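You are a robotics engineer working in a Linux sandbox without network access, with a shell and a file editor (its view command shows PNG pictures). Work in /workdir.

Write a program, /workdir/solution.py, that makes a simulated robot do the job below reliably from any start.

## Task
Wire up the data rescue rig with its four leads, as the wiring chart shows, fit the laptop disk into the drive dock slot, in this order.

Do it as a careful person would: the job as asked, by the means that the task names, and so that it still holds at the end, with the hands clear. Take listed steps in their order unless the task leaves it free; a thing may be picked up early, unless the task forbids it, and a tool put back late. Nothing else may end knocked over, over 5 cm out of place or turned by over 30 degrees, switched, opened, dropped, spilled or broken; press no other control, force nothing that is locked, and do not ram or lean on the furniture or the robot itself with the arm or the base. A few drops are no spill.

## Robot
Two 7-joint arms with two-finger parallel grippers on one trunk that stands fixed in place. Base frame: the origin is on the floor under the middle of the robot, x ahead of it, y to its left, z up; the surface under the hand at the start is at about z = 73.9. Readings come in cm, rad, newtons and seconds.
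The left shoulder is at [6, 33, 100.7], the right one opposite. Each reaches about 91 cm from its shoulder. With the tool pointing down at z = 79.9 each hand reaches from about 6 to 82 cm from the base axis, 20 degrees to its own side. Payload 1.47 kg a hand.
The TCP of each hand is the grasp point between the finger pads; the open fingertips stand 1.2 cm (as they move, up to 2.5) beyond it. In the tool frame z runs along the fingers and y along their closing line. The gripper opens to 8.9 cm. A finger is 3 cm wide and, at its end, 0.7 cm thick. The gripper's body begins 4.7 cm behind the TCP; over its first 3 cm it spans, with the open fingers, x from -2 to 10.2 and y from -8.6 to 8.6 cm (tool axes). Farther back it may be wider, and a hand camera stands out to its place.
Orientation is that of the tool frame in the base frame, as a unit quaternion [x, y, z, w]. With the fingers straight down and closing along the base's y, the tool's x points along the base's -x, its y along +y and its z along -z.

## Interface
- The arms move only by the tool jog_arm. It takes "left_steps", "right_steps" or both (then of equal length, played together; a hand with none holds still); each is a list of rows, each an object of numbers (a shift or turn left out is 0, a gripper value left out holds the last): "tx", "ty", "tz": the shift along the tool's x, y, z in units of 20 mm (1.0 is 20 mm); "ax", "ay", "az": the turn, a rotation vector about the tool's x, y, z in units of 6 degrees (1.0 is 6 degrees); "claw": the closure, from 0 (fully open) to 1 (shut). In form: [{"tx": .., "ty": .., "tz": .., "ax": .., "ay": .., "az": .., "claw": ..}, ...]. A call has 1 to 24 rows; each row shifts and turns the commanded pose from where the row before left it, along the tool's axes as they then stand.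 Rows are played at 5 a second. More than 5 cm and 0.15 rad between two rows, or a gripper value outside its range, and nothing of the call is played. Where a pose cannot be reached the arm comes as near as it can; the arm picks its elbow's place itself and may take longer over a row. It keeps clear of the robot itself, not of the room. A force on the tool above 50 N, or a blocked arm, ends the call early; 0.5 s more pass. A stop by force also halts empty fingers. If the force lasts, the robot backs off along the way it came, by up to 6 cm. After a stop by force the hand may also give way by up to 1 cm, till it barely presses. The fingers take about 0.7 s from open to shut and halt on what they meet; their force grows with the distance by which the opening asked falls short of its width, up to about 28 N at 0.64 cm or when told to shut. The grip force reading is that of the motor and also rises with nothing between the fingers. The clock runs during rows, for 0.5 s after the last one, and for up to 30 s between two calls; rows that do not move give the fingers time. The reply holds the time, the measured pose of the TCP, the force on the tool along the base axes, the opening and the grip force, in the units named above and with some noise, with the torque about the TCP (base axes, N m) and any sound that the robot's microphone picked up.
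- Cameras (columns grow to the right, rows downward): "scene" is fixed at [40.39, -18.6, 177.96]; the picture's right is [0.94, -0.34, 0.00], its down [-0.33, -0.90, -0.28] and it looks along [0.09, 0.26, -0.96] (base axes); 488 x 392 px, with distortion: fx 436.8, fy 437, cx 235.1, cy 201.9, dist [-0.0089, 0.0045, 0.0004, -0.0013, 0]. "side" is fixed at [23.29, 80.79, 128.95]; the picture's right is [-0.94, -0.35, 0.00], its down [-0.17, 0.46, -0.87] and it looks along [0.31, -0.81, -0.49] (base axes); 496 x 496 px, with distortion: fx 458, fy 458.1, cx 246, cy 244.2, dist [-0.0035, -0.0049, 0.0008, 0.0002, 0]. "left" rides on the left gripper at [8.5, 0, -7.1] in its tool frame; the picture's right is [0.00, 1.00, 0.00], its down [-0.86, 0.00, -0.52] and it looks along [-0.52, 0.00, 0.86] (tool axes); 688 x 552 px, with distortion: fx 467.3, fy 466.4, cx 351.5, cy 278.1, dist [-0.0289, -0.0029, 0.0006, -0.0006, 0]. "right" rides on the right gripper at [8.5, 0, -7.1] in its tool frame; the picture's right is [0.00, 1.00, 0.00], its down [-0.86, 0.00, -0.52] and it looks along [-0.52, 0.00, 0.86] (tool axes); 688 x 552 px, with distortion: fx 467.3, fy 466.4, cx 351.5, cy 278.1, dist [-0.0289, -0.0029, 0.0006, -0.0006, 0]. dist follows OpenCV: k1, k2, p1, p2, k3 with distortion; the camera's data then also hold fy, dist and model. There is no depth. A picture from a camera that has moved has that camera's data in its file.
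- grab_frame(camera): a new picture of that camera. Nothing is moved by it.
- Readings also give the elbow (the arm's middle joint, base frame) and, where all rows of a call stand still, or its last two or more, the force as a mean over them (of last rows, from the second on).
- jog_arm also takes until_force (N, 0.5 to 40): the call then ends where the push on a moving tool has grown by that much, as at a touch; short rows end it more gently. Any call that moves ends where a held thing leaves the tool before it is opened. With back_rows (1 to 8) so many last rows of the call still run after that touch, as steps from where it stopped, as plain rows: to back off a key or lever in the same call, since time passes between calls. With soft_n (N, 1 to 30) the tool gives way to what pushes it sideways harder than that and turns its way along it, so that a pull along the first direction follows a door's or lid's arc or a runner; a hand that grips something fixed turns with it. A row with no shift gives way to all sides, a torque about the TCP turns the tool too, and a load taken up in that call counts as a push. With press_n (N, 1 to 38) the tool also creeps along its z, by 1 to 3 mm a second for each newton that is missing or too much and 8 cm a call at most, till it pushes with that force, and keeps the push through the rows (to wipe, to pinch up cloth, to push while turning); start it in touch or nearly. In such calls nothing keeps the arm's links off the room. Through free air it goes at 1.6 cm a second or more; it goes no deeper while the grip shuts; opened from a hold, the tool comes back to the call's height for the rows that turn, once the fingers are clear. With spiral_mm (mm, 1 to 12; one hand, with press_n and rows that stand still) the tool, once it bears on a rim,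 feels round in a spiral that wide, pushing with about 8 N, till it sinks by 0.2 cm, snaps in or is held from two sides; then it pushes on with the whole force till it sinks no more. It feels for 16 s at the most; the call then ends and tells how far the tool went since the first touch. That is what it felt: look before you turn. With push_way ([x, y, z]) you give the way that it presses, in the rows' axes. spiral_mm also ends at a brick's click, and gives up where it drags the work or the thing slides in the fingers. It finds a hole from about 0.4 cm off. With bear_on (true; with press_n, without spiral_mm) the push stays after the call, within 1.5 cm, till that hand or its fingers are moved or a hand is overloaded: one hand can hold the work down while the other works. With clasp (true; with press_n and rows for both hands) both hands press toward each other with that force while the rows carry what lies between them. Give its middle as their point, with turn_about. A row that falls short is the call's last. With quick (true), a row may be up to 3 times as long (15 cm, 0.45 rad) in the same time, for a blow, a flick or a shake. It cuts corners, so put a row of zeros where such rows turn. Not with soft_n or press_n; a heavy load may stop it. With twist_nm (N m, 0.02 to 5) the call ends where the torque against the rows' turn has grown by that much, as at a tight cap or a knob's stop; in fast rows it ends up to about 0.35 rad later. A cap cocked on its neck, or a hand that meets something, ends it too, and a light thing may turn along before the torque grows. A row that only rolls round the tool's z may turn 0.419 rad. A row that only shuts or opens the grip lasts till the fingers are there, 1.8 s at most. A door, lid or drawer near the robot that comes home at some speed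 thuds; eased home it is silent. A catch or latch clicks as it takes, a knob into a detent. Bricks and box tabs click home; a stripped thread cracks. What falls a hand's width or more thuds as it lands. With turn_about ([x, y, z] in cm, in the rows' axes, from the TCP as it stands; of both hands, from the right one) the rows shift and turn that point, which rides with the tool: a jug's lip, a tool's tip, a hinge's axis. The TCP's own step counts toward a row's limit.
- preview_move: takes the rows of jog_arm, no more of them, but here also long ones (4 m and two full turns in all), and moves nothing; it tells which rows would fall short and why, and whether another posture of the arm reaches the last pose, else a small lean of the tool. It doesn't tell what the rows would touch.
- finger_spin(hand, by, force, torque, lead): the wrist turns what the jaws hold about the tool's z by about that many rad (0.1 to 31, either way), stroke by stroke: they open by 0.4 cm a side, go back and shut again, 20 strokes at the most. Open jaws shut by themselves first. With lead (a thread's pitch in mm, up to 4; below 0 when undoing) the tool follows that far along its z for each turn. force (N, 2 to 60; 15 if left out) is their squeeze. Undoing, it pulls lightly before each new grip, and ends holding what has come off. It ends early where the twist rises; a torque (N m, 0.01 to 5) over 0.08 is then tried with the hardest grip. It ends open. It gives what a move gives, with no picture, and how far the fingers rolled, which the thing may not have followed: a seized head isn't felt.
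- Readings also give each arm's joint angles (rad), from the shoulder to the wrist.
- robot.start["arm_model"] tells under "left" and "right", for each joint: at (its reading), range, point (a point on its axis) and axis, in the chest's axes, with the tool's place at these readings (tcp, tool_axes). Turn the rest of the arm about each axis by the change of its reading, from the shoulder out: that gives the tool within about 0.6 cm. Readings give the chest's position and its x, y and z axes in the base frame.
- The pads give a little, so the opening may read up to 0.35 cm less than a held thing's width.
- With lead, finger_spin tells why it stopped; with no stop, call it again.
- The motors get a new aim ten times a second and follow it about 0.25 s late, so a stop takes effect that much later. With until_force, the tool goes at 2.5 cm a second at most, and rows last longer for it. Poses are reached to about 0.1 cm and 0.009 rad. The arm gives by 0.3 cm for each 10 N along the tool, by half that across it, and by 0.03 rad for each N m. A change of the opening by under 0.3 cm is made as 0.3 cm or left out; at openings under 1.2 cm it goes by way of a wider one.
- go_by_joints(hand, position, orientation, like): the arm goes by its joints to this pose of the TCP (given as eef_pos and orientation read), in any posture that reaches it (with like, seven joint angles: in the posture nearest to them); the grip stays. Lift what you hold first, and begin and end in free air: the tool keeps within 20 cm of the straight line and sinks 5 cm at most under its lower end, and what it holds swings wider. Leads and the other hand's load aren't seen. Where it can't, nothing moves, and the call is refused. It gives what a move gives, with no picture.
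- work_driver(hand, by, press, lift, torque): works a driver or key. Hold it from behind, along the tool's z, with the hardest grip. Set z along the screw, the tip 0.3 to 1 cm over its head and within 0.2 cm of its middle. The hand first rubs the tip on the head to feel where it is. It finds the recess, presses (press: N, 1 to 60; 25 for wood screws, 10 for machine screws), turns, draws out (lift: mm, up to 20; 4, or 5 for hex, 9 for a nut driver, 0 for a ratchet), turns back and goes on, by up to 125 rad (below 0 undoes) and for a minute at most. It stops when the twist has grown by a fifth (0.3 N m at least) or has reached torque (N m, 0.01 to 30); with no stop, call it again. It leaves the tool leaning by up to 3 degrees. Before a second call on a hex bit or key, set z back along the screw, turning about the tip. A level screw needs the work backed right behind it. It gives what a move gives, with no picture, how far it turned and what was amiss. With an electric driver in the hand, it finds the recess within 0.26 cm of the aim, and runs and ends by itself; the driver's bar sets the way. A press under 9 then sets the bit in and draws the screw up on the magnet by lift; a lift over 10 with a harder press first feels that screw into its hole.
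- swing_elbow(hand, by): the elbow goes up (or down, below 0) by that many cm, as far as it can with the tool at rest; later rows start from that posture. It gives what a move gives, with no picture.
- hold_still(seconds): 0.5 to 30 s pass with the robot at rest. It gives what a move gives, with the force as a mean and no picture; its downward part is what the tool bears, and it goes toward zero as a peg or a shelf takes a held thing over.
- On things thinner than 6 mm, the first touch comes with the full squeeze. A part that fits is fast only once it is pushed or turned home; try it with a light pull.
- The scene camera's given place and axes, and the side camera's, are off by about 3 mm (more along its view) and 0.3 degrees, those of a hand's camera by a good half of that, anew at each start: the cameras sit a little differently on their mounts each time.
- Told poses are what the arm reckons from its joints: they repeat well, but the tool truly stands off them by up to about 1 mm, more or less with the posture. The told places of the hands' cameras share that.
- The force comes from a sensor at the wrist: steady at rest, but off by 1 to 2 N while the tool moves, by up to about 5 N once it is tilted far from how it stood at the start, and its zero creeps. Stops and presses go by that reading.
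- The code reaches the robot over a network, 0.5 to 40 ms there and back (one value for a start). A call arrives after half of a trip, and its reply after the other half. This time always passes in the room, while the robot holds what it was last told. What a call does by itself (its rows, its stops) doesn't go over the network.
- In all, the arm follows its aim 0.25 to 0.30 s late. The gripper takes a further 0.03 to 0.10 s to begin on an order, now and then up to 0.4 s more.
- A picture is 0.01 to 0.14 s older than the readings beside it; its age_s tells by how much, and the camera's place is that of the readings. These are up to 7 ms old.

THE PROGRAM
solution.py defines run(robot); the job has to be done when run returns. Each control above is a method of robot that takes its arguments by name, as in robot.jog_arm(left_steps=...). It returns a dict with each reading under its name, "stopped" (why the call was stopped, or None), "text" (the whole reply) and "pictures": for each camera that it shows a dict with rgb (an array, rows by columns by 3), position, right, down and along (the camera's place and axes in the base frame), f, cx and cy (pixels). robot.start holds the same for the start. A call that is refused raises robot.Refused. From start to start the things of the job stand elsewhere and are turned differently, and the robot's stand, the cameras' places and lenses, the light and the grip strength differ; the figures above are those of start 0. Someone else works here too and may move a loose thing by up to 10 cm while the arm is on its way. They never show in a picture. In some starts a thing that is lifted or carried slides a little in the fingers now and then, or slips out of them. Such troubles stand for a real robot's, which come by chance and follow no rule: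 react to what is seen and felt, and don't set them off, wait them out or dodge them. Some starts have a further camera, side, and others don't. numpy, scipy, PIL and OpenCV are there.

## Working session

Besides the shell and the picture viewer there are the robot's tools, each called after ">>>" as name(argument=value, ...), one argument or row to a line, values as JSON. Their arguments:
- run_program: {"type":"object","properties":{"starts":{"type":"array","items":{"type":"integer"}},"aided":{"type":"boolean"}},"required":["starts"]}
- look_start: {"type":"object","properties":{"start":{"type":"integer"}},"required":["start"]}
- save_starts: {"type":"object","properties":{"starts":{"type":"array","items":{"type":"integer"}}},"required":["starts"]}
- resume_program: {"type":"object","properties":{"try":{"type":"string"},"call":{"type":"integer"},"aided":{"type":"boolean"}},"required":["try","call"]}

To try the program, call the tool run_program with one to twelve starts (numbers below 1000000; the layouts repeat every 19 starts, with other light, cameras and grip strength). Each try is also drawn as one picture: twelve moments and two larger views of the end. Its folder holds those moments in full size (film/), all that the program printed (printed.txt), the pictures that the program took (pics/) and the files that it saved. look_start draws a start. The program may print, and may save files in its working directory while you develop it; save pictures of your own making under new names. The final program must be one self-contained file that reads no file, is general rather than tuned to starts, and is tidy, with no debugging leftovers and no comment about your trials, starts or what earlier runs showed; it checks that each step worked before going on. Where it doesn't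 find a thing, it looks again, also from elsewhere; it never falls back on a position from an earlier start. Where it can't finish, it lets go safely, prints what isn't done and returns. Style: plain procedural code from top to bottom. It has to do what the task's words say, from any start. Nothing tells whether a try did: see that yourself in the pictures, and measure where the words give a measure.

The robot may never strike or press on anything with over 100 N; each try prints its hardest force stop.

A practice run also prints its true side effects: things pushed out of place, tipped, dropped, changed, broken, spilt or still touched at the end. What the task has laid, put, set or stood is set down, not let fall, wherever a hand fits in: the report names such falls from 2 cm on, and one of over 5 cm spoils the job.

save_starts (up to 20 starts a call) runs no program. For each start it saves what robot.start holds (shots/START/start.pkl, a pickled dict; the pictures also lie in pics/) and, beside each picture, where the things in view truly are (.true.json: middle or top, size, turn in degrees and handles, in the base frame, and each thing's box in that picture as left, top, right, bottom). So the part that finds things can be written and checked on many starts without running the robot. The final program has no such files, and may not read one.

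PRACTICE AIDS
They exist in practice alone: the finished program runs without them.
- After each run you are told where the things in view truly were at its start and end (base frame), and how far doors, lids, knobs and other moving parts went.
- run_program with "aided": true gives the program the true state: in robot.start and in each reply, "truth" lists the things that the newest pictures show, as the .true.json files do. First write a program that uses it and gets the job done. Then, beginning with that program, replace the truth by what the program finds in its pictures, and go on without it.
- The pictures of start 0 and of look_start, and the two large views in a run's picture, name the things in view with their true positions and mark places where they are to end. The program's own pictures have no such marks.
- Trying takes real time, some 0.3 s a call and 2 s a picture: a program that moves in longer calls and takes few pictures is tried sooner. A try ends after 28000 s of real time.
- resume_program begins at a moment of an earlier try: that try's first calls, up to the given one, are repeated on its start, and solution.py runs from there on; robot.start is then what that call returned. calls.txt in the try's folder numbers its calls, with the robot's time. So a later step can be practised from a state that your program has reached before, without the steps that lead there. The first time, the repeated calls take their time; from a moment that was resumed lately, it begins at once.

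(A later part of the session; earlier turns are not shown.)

```bash
cd /workdir && sed -n 1800,2149p solution.py
```

```text
    load, device = hand.load, job.devices[socket[0]]
    goal, tip = socket_pose(socket), PLUGS[load.colour].tip
    carry(hand, goal @ frame((-tip - 5, 0, 0)), 5.4)
    travel(hand, goal @ frame((-tip - 1.3, 0, 0)) @ inverse(load.hold))
    view = check_hold(hand)
    for block in plug_blocks(load.colour):
        blank_out(view, view.open, placed(view.tool @ load.hold, corners(*block)), rim=1)
    seen, score = fit_print(view, socket_print(socket), device, [0.3, 0.3, 0, 0, 0, 0],
                            widths=(3.5, 2.0, 1.0))
    if score > 0.65:
        goal = seen @ inverse(device) @ goal
    way = goal[:3, 0]
    for aside, up in ((0, 0.04), (0, 0.2), (0, -0.13), (0.15, 0), (-0.15, 0), (0, 0.36), (0, -0.3)):
        home = goal @ frame((0, aside, up)) @ inverse(load.hold)
        outcome = start_plug(hand, home, way)
        if outcome != "blocked":
            break
        jog(hand, shifted(home, -way * (tip + 0.3)), step=0.5)
        check_hold(hand)
    else:
        raise Trouble("the %s plug did not go into %s" % (load.colour, " ".join(socket)))
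    ease_off(hand)
    job.fitted[socket] = load.colour
    done = outcome == "home" or press_home(hand, goal)
    let_go(hand)
    return done


def lay_aside(hand):
    """Put the held plug down on its free spot, or else right where the hand is."""
    load = hand.load
    load.width = opening_of(hand)
    job.shifts[load.colour] += 1
    ahead, _, height = on_rig(place_of(hand.aim @ load.hold))
    if height > 3 and ahead > -4:
        jog(hand, shifted(hand.aim, job.rig[:3, 0] * (-4 - ahead)), step=1.0)
    if opening_of(hand) >= EMPTY and load.spot is not None:
        attempt(carry, hand, load.spot, max(2.2, height))
    if opening_of(hand) >= EMPTY:
        put_down(hand)
    hand.load = None


def move_plug(todo):
    """Make the next move with a plug. Gives the socket in which it stopped short, if any."""
    try:
        plug, socket, bound = next_move(todo)
        hand = pick_plug(plug, socket, bound) if plug else pick_cable(todo[0][0], None)
        if not hand.load.square:
            lay_aside(hand)
        elif not plug_in(hand, socket):
            return socket
        job.misses.clear()
    except Trouble as trouble:
        print("Note:", trouble)
        job.failures[todo[0][0]] += 1
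        for hand in job.hands.values():
            if hand.load:
                lay_aside(hand)
    job.views = []
    return None


def check_sockets():
    """Look at the sockets that were given a plug; one whose rim can be seen has lost it again."""
    for name, device in job.devices.items():
        sockets = [socket for socket in job.fitted if socket[0] == name]
        view = sockets and look_at_front(device)
        for socket in sockets if view else ():
            score = fit_print(view, socket_print(socket), device, [0.3, 0.3, 0, 0, 0, 0],
                              widths=(2.0, 1.0))[1]
            if score > 0.58:
                job.failures[job.fitted.pop(socket)] += 1


def wire_up():
    """Fit all the leads as the chart shows, and see that none has come out again."""
    for _ in range(40):
        if not any(map(open_sockets, CHART)):
            check_sockets()
        todo = sorted(((colour, socket) for colour in CHART for socket in open_sockets(colour)),
                      key=lambda entry: (job.failures[entry[0]] // 5, lane_of(entry[1])))
        if not todo:
            return
        if job.failures[todo[0][0]] >= 10:
            break
        stuck = move_plug(todo)
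        if stuck:
            check_sockets()
        if stuck in job.fitted:
            colour = job.fitted.pop(stuck)
            raise Trouble("the %s plug stopped short in %s" % (colour, " ".join(stuck)))
    raise Trouble("too many attempts at the leads failed")


# ----------------------------------------------------------------------------------------
# The disk
# ----------------------------------------------------------------------------------------

def slot_pose():
    return job.devices["DRIVE DOCK"] @ frame(SLOT_FLOOR)


def lifted(pose):
    """The disk's pose over this one, at the height at which it is carried."""
    return shifted(pose, UP * (job.table + 9.7 - placed(pose, corners(*DISK_BOX))[:, 2].min()))


def regrip_seats():
    """Poses for the disk on the bare table between the leads' loops: standing, flat and on edge."""
    lane = np.mean([lane_of(socket) for socket in (CHART["blue"][1], CHART["black"][0])])
    view = look_at(placed(job.rig, (-16, lane, 0)), yaw_of(job.rig), -10, 34)
    if not view:
        return []
    things = np.vstack([solid_points(), lead_points(view, CHART)])
    spots = [job.rig @ frame(place) for place in corners((-20, -18), lane + np.arange(-5, 6), [0])]
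    spot = max(spots, key=lambda one: np.linalg.norm((things - place_of(one))[:, :2], axis=1).min())
    flat = DISK[0] / 2, 180 if job.disk[2, 0] > 0 else 0
    on_edge = DISK[1] / 2, 90 if job.disk[2, 1] > 0 else -90
    return [spot @ frame(yaw=yaw) for yaw in (90, -90, 120, -120)] + [
        spot @ frame((0, 0, height), yaw, 90) @ frame((0, 0, -DISK[2] / 2), turn)
        for height, turn in (flat, on_edge) for yaw in (180, 0, 150, -150, 90, -90)]


def grip_opening(grip):
    """How far the fingers open for a grip, which is the tool's pose in the disk's frame."""
    return abs(grip[:3, 1] @ DISK) + 1.9


def has_room(pose, grip):
    """Whether a hand at a disk points downward, clear of the solid things and of the table."""
    tool, blocks = pose @ grip, gripper_blocks(grip_opening(grip))
    wrist = (-6.0, 6.0), (-6.0, 6.0), (-20.0, -11.0)
    return (tool[2, 2] < -0.55 and placed(tool, corners(*blocks[-1]))[:, 2].min() > job.table + 2
            and fingertip_height(tool, grip_opening(grip)) > -1.2
            and gaps(tool, blocks + [wrist], solid_points()).min() > 0.3)


def edge_grip(tilt=20, up=DISK[2] - 1.6):
    """A grip with a finger at each long edge of the disk and the camera on its label.

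    A grip across the disk's face is shallow, to keep off whatever the disk lies on.
    """
    return tool_pose((-1.3 * (tilt > 20), 0, up), 0, tilt)


def disk_grips():
    """Grips by the edges or by the faces, from all sides and either way round."""
    grips = [edge_grip(tilt) for tilt in (20, 40, 55, 75, 95)]
    grips += [edge_grip(tilt, up) for tilt in (70, 90, 115) for up in (5.5, 3.5, 1.8)]
    grips += [tool_pose((0, 1.3 - DISK[1] / 2, up), 90, tilt)
              for up, tilt in ((8.7, 45), (6.5, 90), (3.5, 90), (3.0, 115))]
    return [frame(yaw=side) @ grip @ frame(yaw=turn)
            for turn, grip, side in product((0, 180), grips, (0, 180))]


def regrips():
    """The (grip, seat) for a fallen disk, the best first.

    A good grip is steep, sees the disk, keeps clear of the leads and has not failed yet.
    A good seat stands the disk up for the slot; the others only give more room for a grip.
    """
    leads, seats, moves = [lead_points(view, CHART) for view in job.views], regrip_seats(), []
    arms = [arm_for_disk(seat, edge_grip(), slot_pose()) for seat in seats]
    for grip in disk_grips():
        tool, blocks = job.disk @ grip, hand_blocks(grip_opening(grip))
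        room = min([gaps(tool, blocks, points).min() for points in leads] + [0.6])
        blind = np.linalg.norm(placed(grip, (3, 0, 0)) - (0, 0, DISK[2] / 2))
        cost = tool[2, 2] + 0.1 * blind - 3 * room + 0.8 * job.misses[grip.tobytes()]
        moves += [(cost - 0.7 * round(seat[2, 2]) + (arm[0] / 20 if arm else 0.5), grip, seat)
                  for seat, arm in zip(seats, arms)]
    for _, grip, seat in sorted(moves, key=lambda move: move[0]):
        yield grip, seat


def arm_for_disk(pose, grip, seat):
    """The (cost, hand, sign of roll) that take the disk from a pose to a seat, or None."""
    if not (has_room(pose, grip) and has_room(seat, grip)):
        return None
    tools = [one @ grip for one in (pose, seat, lifted(pose), lifted(seat))]
    return arm_for(tools + [entry_pose(tools[0])])


def plan_disk():
    """The (hand, sign, grip, seat) that take the disk to the slot or, failing that, nearer."""
    direct = [(edge_grip(), slot_pose())]
    for grip, seat in chain(direct * (job.misses[edge_grip().tobytes()] < 3), regrips(), direct):
        arm = arm_for_disk(job.disk, grip, seat)
        if arm:
            return arm[1], arm[2], grip, seat
    raise Trouble("no hand can get at the disk")


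def held_disk(hand):
    """Note how the disk now sits in the fingers, which keep it square and central."""
    check_grip(hand)
    view, label = look(hand), frame((0, 0, 6))
    pose = view.tool @ hand.load.hold
    guesses = [pose @ label @ frame((depth, 0, 0), pitch=pitch) @ inverse(label)
               for depth in (0, -1, 1, 2) for pitch in (0, -12, 12)]
    seen, score = fit_disk(view, guesses, 3.0, [1, 0.3, 1, 0.05, 0.3, 0.05])
    if score > 0.45 and abs(difference(pose, view.pose)[0]) > 2:
        hand.load.hold = nudged(hand.load.hold, difference(pose, seen) * [1, 0, 1, 0, 1, 0])


def check_disk(view):
    """Note where a close view shows the disk; one along its face tells nothing."""
    if abs(difference(job.disk, view.pose)[0]) < 2:
        return
    if job.disk[2, 2] > 0.999:
        pose, score = fit_disk(view, [job.disk], 2.0, UPRIGHT)
    else:
        pose, score = lying_disk(view, [job.disk], 2.0)
    if score < 0.5:
        raise Trouble("the disk is no longer where it was")
    job.disk = pose


def pick_disk(hand, sign, grip):
    """Take hold of the disk with a grip."""
    rise(hand)
    set_opening(hand, grip_opening(grip))
    fly(hand, job.disk @ grip @ frame((0, 0, -7)), sign)
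    check_disk(look(hand))
    tool, width = job.disk @ grip, abs(grip[:3, 1] @ DISK)
    tool = shifted(tool, UP * max(0.1 - fingertip_height(tool, width), 0))
    if any(jog(hand, tool @ frame((0, 0, -back)), step=0.5, until_force=5) for back in (4.5, 0)):
        raise Trouble("the hand met something above the disk")
    set_opening(hand, 0)
    hand.load = SimpleNamespace(hold=inverse(tool) @ job.disk, width=width - 0.3)
    held_disk(hand)


def draw_out(hand, way):
    """Move the held disk slowly by a vector, and stop if it catches on anything."""
    if jog(hand, shifted(hand.aim, way), step=0.5, until_force=8):
        check_grip(hand)
        raise Trouble("the disk is caught")


def seat_disk(hand, seat):
    """Carry the held disk over a seat, lower it until it rests there and let go of it."""
    load, over = hand.load, lifted(seat)
    way = place_of(over @ inverse(load.hold)) - place_of(hand.aim)
    draw_out(hand, UP * max(way[2], 0.1))
    if job.disk[2, 2] < 0.9:
        draw_out(hand, way * (0.5, 0.5, 0))
    held_disk(hand)
    travel(hand, over @ inverse(load.hold), stray=0.5)
    for ahead, aside in ((0, 0), (-0.2, 0), (0.2, 0), (-0.4, 0), (0.4, 0), (0, 0.2), (0, -0.2)):
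        held_disk(hand)
        home = seat @ frame((ahead, aside, 0)) @ inverse(load.hold)
        settle(hand, shifted(home, 3.8 * UP))
        for _ in push_in(hand, shifted(home, -0.5 * UP), -UP, 12):
            check_grip(hand)
        ease_off(hand)
        held_disk(hand)
        if (tool_of(hand) @ load.hold)[2, 3] < seat[2, 3] + 0.5:
            set_opening(hand, opening_of(hand) + 1)
            let_go(hand)
            job.disk = seat
            return
        above = (hand.aim @ load.hold)[2, 3] - seat[2, 3]
        jog(hand, shifted(hand.aim, UP * (4.5 - above)), step=1.0)
    raise Trouble("the disk did not go down all the way")


def disk_is_docked():
    slot = slot_pose()
    view = look_at(placed(slot, (0, 0, 6)), yaw_of(slot), 20, 22)
    if not view:
        return False
    pose, score = fit_print(view, disk_print(), slot, [0, 0.3, 1, 0, 0, 0])
    return score > 0.5 and distance(pose, slot) < 0.4


def move_disk(hand, sign, grip, seat):
    """Take the disk to a seat, or else back to where it was. Gives the place to look for it."""
    job.misses[grip.tobytes()] += 1
    job.views = []
    if attempt(pick_disk, hand, sign, grip) and attempt(seat_disk, hand, seat):
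        job.misses.clear()
    if hand.load and opening_of(hand) > hand.load.width:
        attempt(seat_disk, hand, job.disk)
    if not hand.load:
        return placed(job.disk, (0, 0, DISK[2] / 2))
    if opening_of(hand) >= EMPTY:
        put_down(hand)
    hand.load = None
    return place_of(hand.aim)


def dock_disk():
    """Fit the disk into the dock's slot, and see that it stands on the slot's floor."""
    for _ in range(10):
        last = move_disk(*plan_disk())
        if disk_is_docked():
            job.docked = True
            return
        find_disk_again(last)
        wire_up()
    raise Trouble("too many attempts at the disk failed")


# ----------------------------------------------------------------------------------------
# The job
# ----------------------------------------------------------------------------------------

def survey():
    """Find how the hands' cameras sit, and where the rig and the disk are."""
    for hand in job.hands.values():
        calibrate_camera(hand)
    start_views = [hand_view(job.hands[name], job.robot.start["pictures"][name])
                   for name in ("left", "right")]
    find_rig(start_views)
    find_disk(start_views[:1])


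def finish():
    """Set down whatever is still held, take the hands away and tell what is not done."""
    for hand in job.hands.values():
        if hand.load and opening_of(hand) >= EMPTY:
            attempt(put_down, hand)
        attempt(park, hand)
    for colour in CHART:
        for socket in open_sockets(colour):
            print("Not done: the %s lead is not in %s" % (colour, " ".join(socket)))
    if not job.docked:
        print("Not done: the disk is not in the dock")


def run(robot):
    job.robot, job.reading = robot, robot.start
    job.hands = {name: make_hand(name, robot.start) for name in ("right", "left")}
    job.table = TABLE_HEIGHT
    job.devices = {}                 # the pose of each device
    job.stand = job.disk = None      # the poses of the drive stand and of the disk
    job.views = []                   # the views taken since anything was last touched
    job.fitted = {}                  # the colour of the plug in each socket
    job.docked = False
    job.shifts = Counter()           # how often each lead was laid aside
    job.failures = Counter()         # how often a move with each lead failed
    job.misses = Counter()           # how often each grasp was tried since a move last worked
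    job.balks = Counter()            # how much each arm and posture has failed to reach
    try:
        for step in (survey, wire_up, dock_disk):
            if not attempt(step):
                break
    finally:
        finish()
```

```bash
cd /workdir && sed -n 60,72p runs/040_start201/calls.txt | cut -c1-260; echo; for d in runs/039_* runs/040_*; do echo "$d calls $(wc -l < $d/calls.txt) snap $(grep -ci snap $d/calls.txt) thud $(grep -ci thud $d/calls.txt) slip $(grep -ciE 'slip|slid|left the' $d/calls.txt) refused $(grep -ci refus $d/calls.txt) printed $(wc -c < $d/printed.txt)"; done; grep -nE "truth|open\(|np\.save|imwrite|pickle|\.load\(" solution.py
```

```text
60 86.8 s grab_frame
61 87.9 s jog_arm
62 89.1 s jog_arm
63 90.1 s jog_arm
64 91.1 s jog_arm
65 92.1 s jog_arm
66 93.1 s jog_arm
67 94.1 s jog_arm
68 94.9 s jog_arm
69 95.9 s jog_arm
70 96.9 s jog_arm
71 98.2 s jog_arm
72 101.1 s jog_arm

runs/039_start186 calls 470 snap 0 thud 0 slip 0 refused 0 printed 0
runs/039_start187 calls 449 snap 0 thud 0 slip 0 refused 0 printed 0
runs/039_start188 calls 470 snap 0 thud 0 slip 0 refused 0 printed 0
runs/039_start189 calls 542 snap 0 thud 0 slip 0 refused 0 printed 0
runs/039_start190 calls 490 snap 0 thud 0 slip 0 refused 0 printed 0
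runs/039_start191 calls 454 snap 0 thud 0 slip 0 refused 0 printed 0
runs/039_start192 calls 498 snap 0 thud 0 slip 0 refused 0 printed 0
runs/039_start193 calls 464 snap 0 thud 0 slip 0 refused 0 printed 0
runs/039_start194 calls 488 snap 0 thud 0 slip 0 refused 0 printed 0
runs/039_start195 calls 512 snap 0 thud 0 slip 0 refused 0 printed 0
runs/039_start196 calls 473 snap 0 thud 0 slip 0 refused 0 printed 0
runs/039_start197 calls 540 snap 0 thud 0 slip 0 refused 0 printed 0
runs/040_start198 calls 484 snap 0 thud 0 slip 0 refused 0 printed 0
runs/040_start199 calls 466 snap 0 thud 0 slip 0 refused 0 printed 0
runs/040_start200 calls 480 snap 0 thud 0 slip 0 refused 0 printed 0
runs/040_start201 calls 561 snap 0 thud 0 slip 0 refused 0 printed 0
runs/040_start202 calls 462 snap 0 thud 0 slip 0 refused 0 printed 0
runs/040_start203 calls 479 snap 0 thud 0 slip 0 refused 0 printed 0
runs/040_start204 calls 448 snap 0 thud 0 slip 0 refused 0 printed 0
runs/040_start205 calls 499 snap 0 thud 0 slip 0 refused 0 printed 0
runs/040_start206 calls 457 snap 0 thud 0 slip 0 refused 0 printed 0
runs/040_start207 calls 469 snap 0 thud 0 slip 0 refused 0 printed 0
runs/040_start208 calls 541 snap 0 thud 0 slip 0 refused 0 printed 0
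runs/040_start209 calls 514 snap 0 thud 0 slip 0 refused 0 printed 0
```

View /workdir/runs/040_start201/film.png

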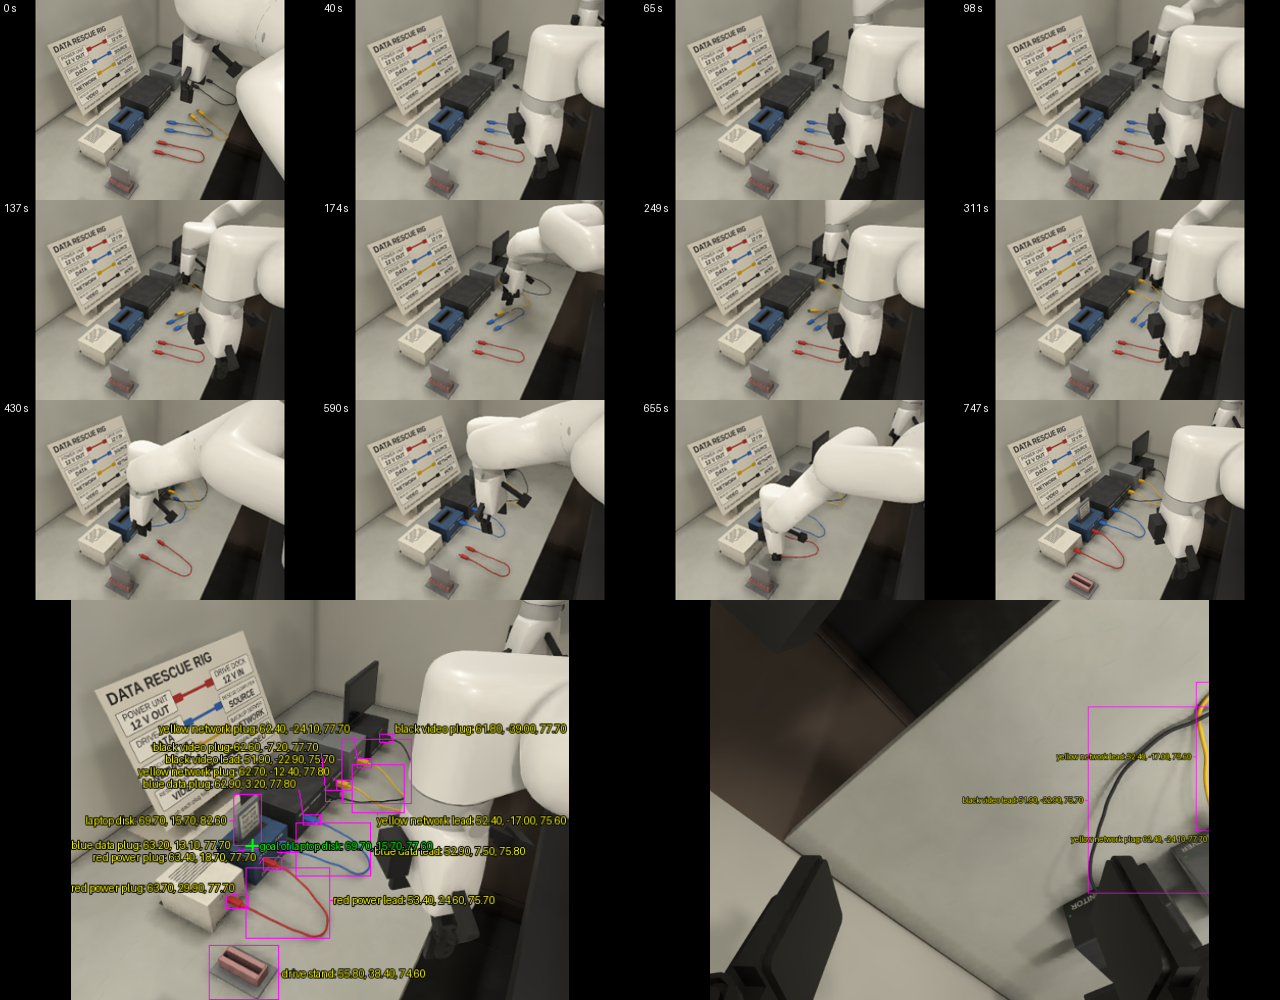

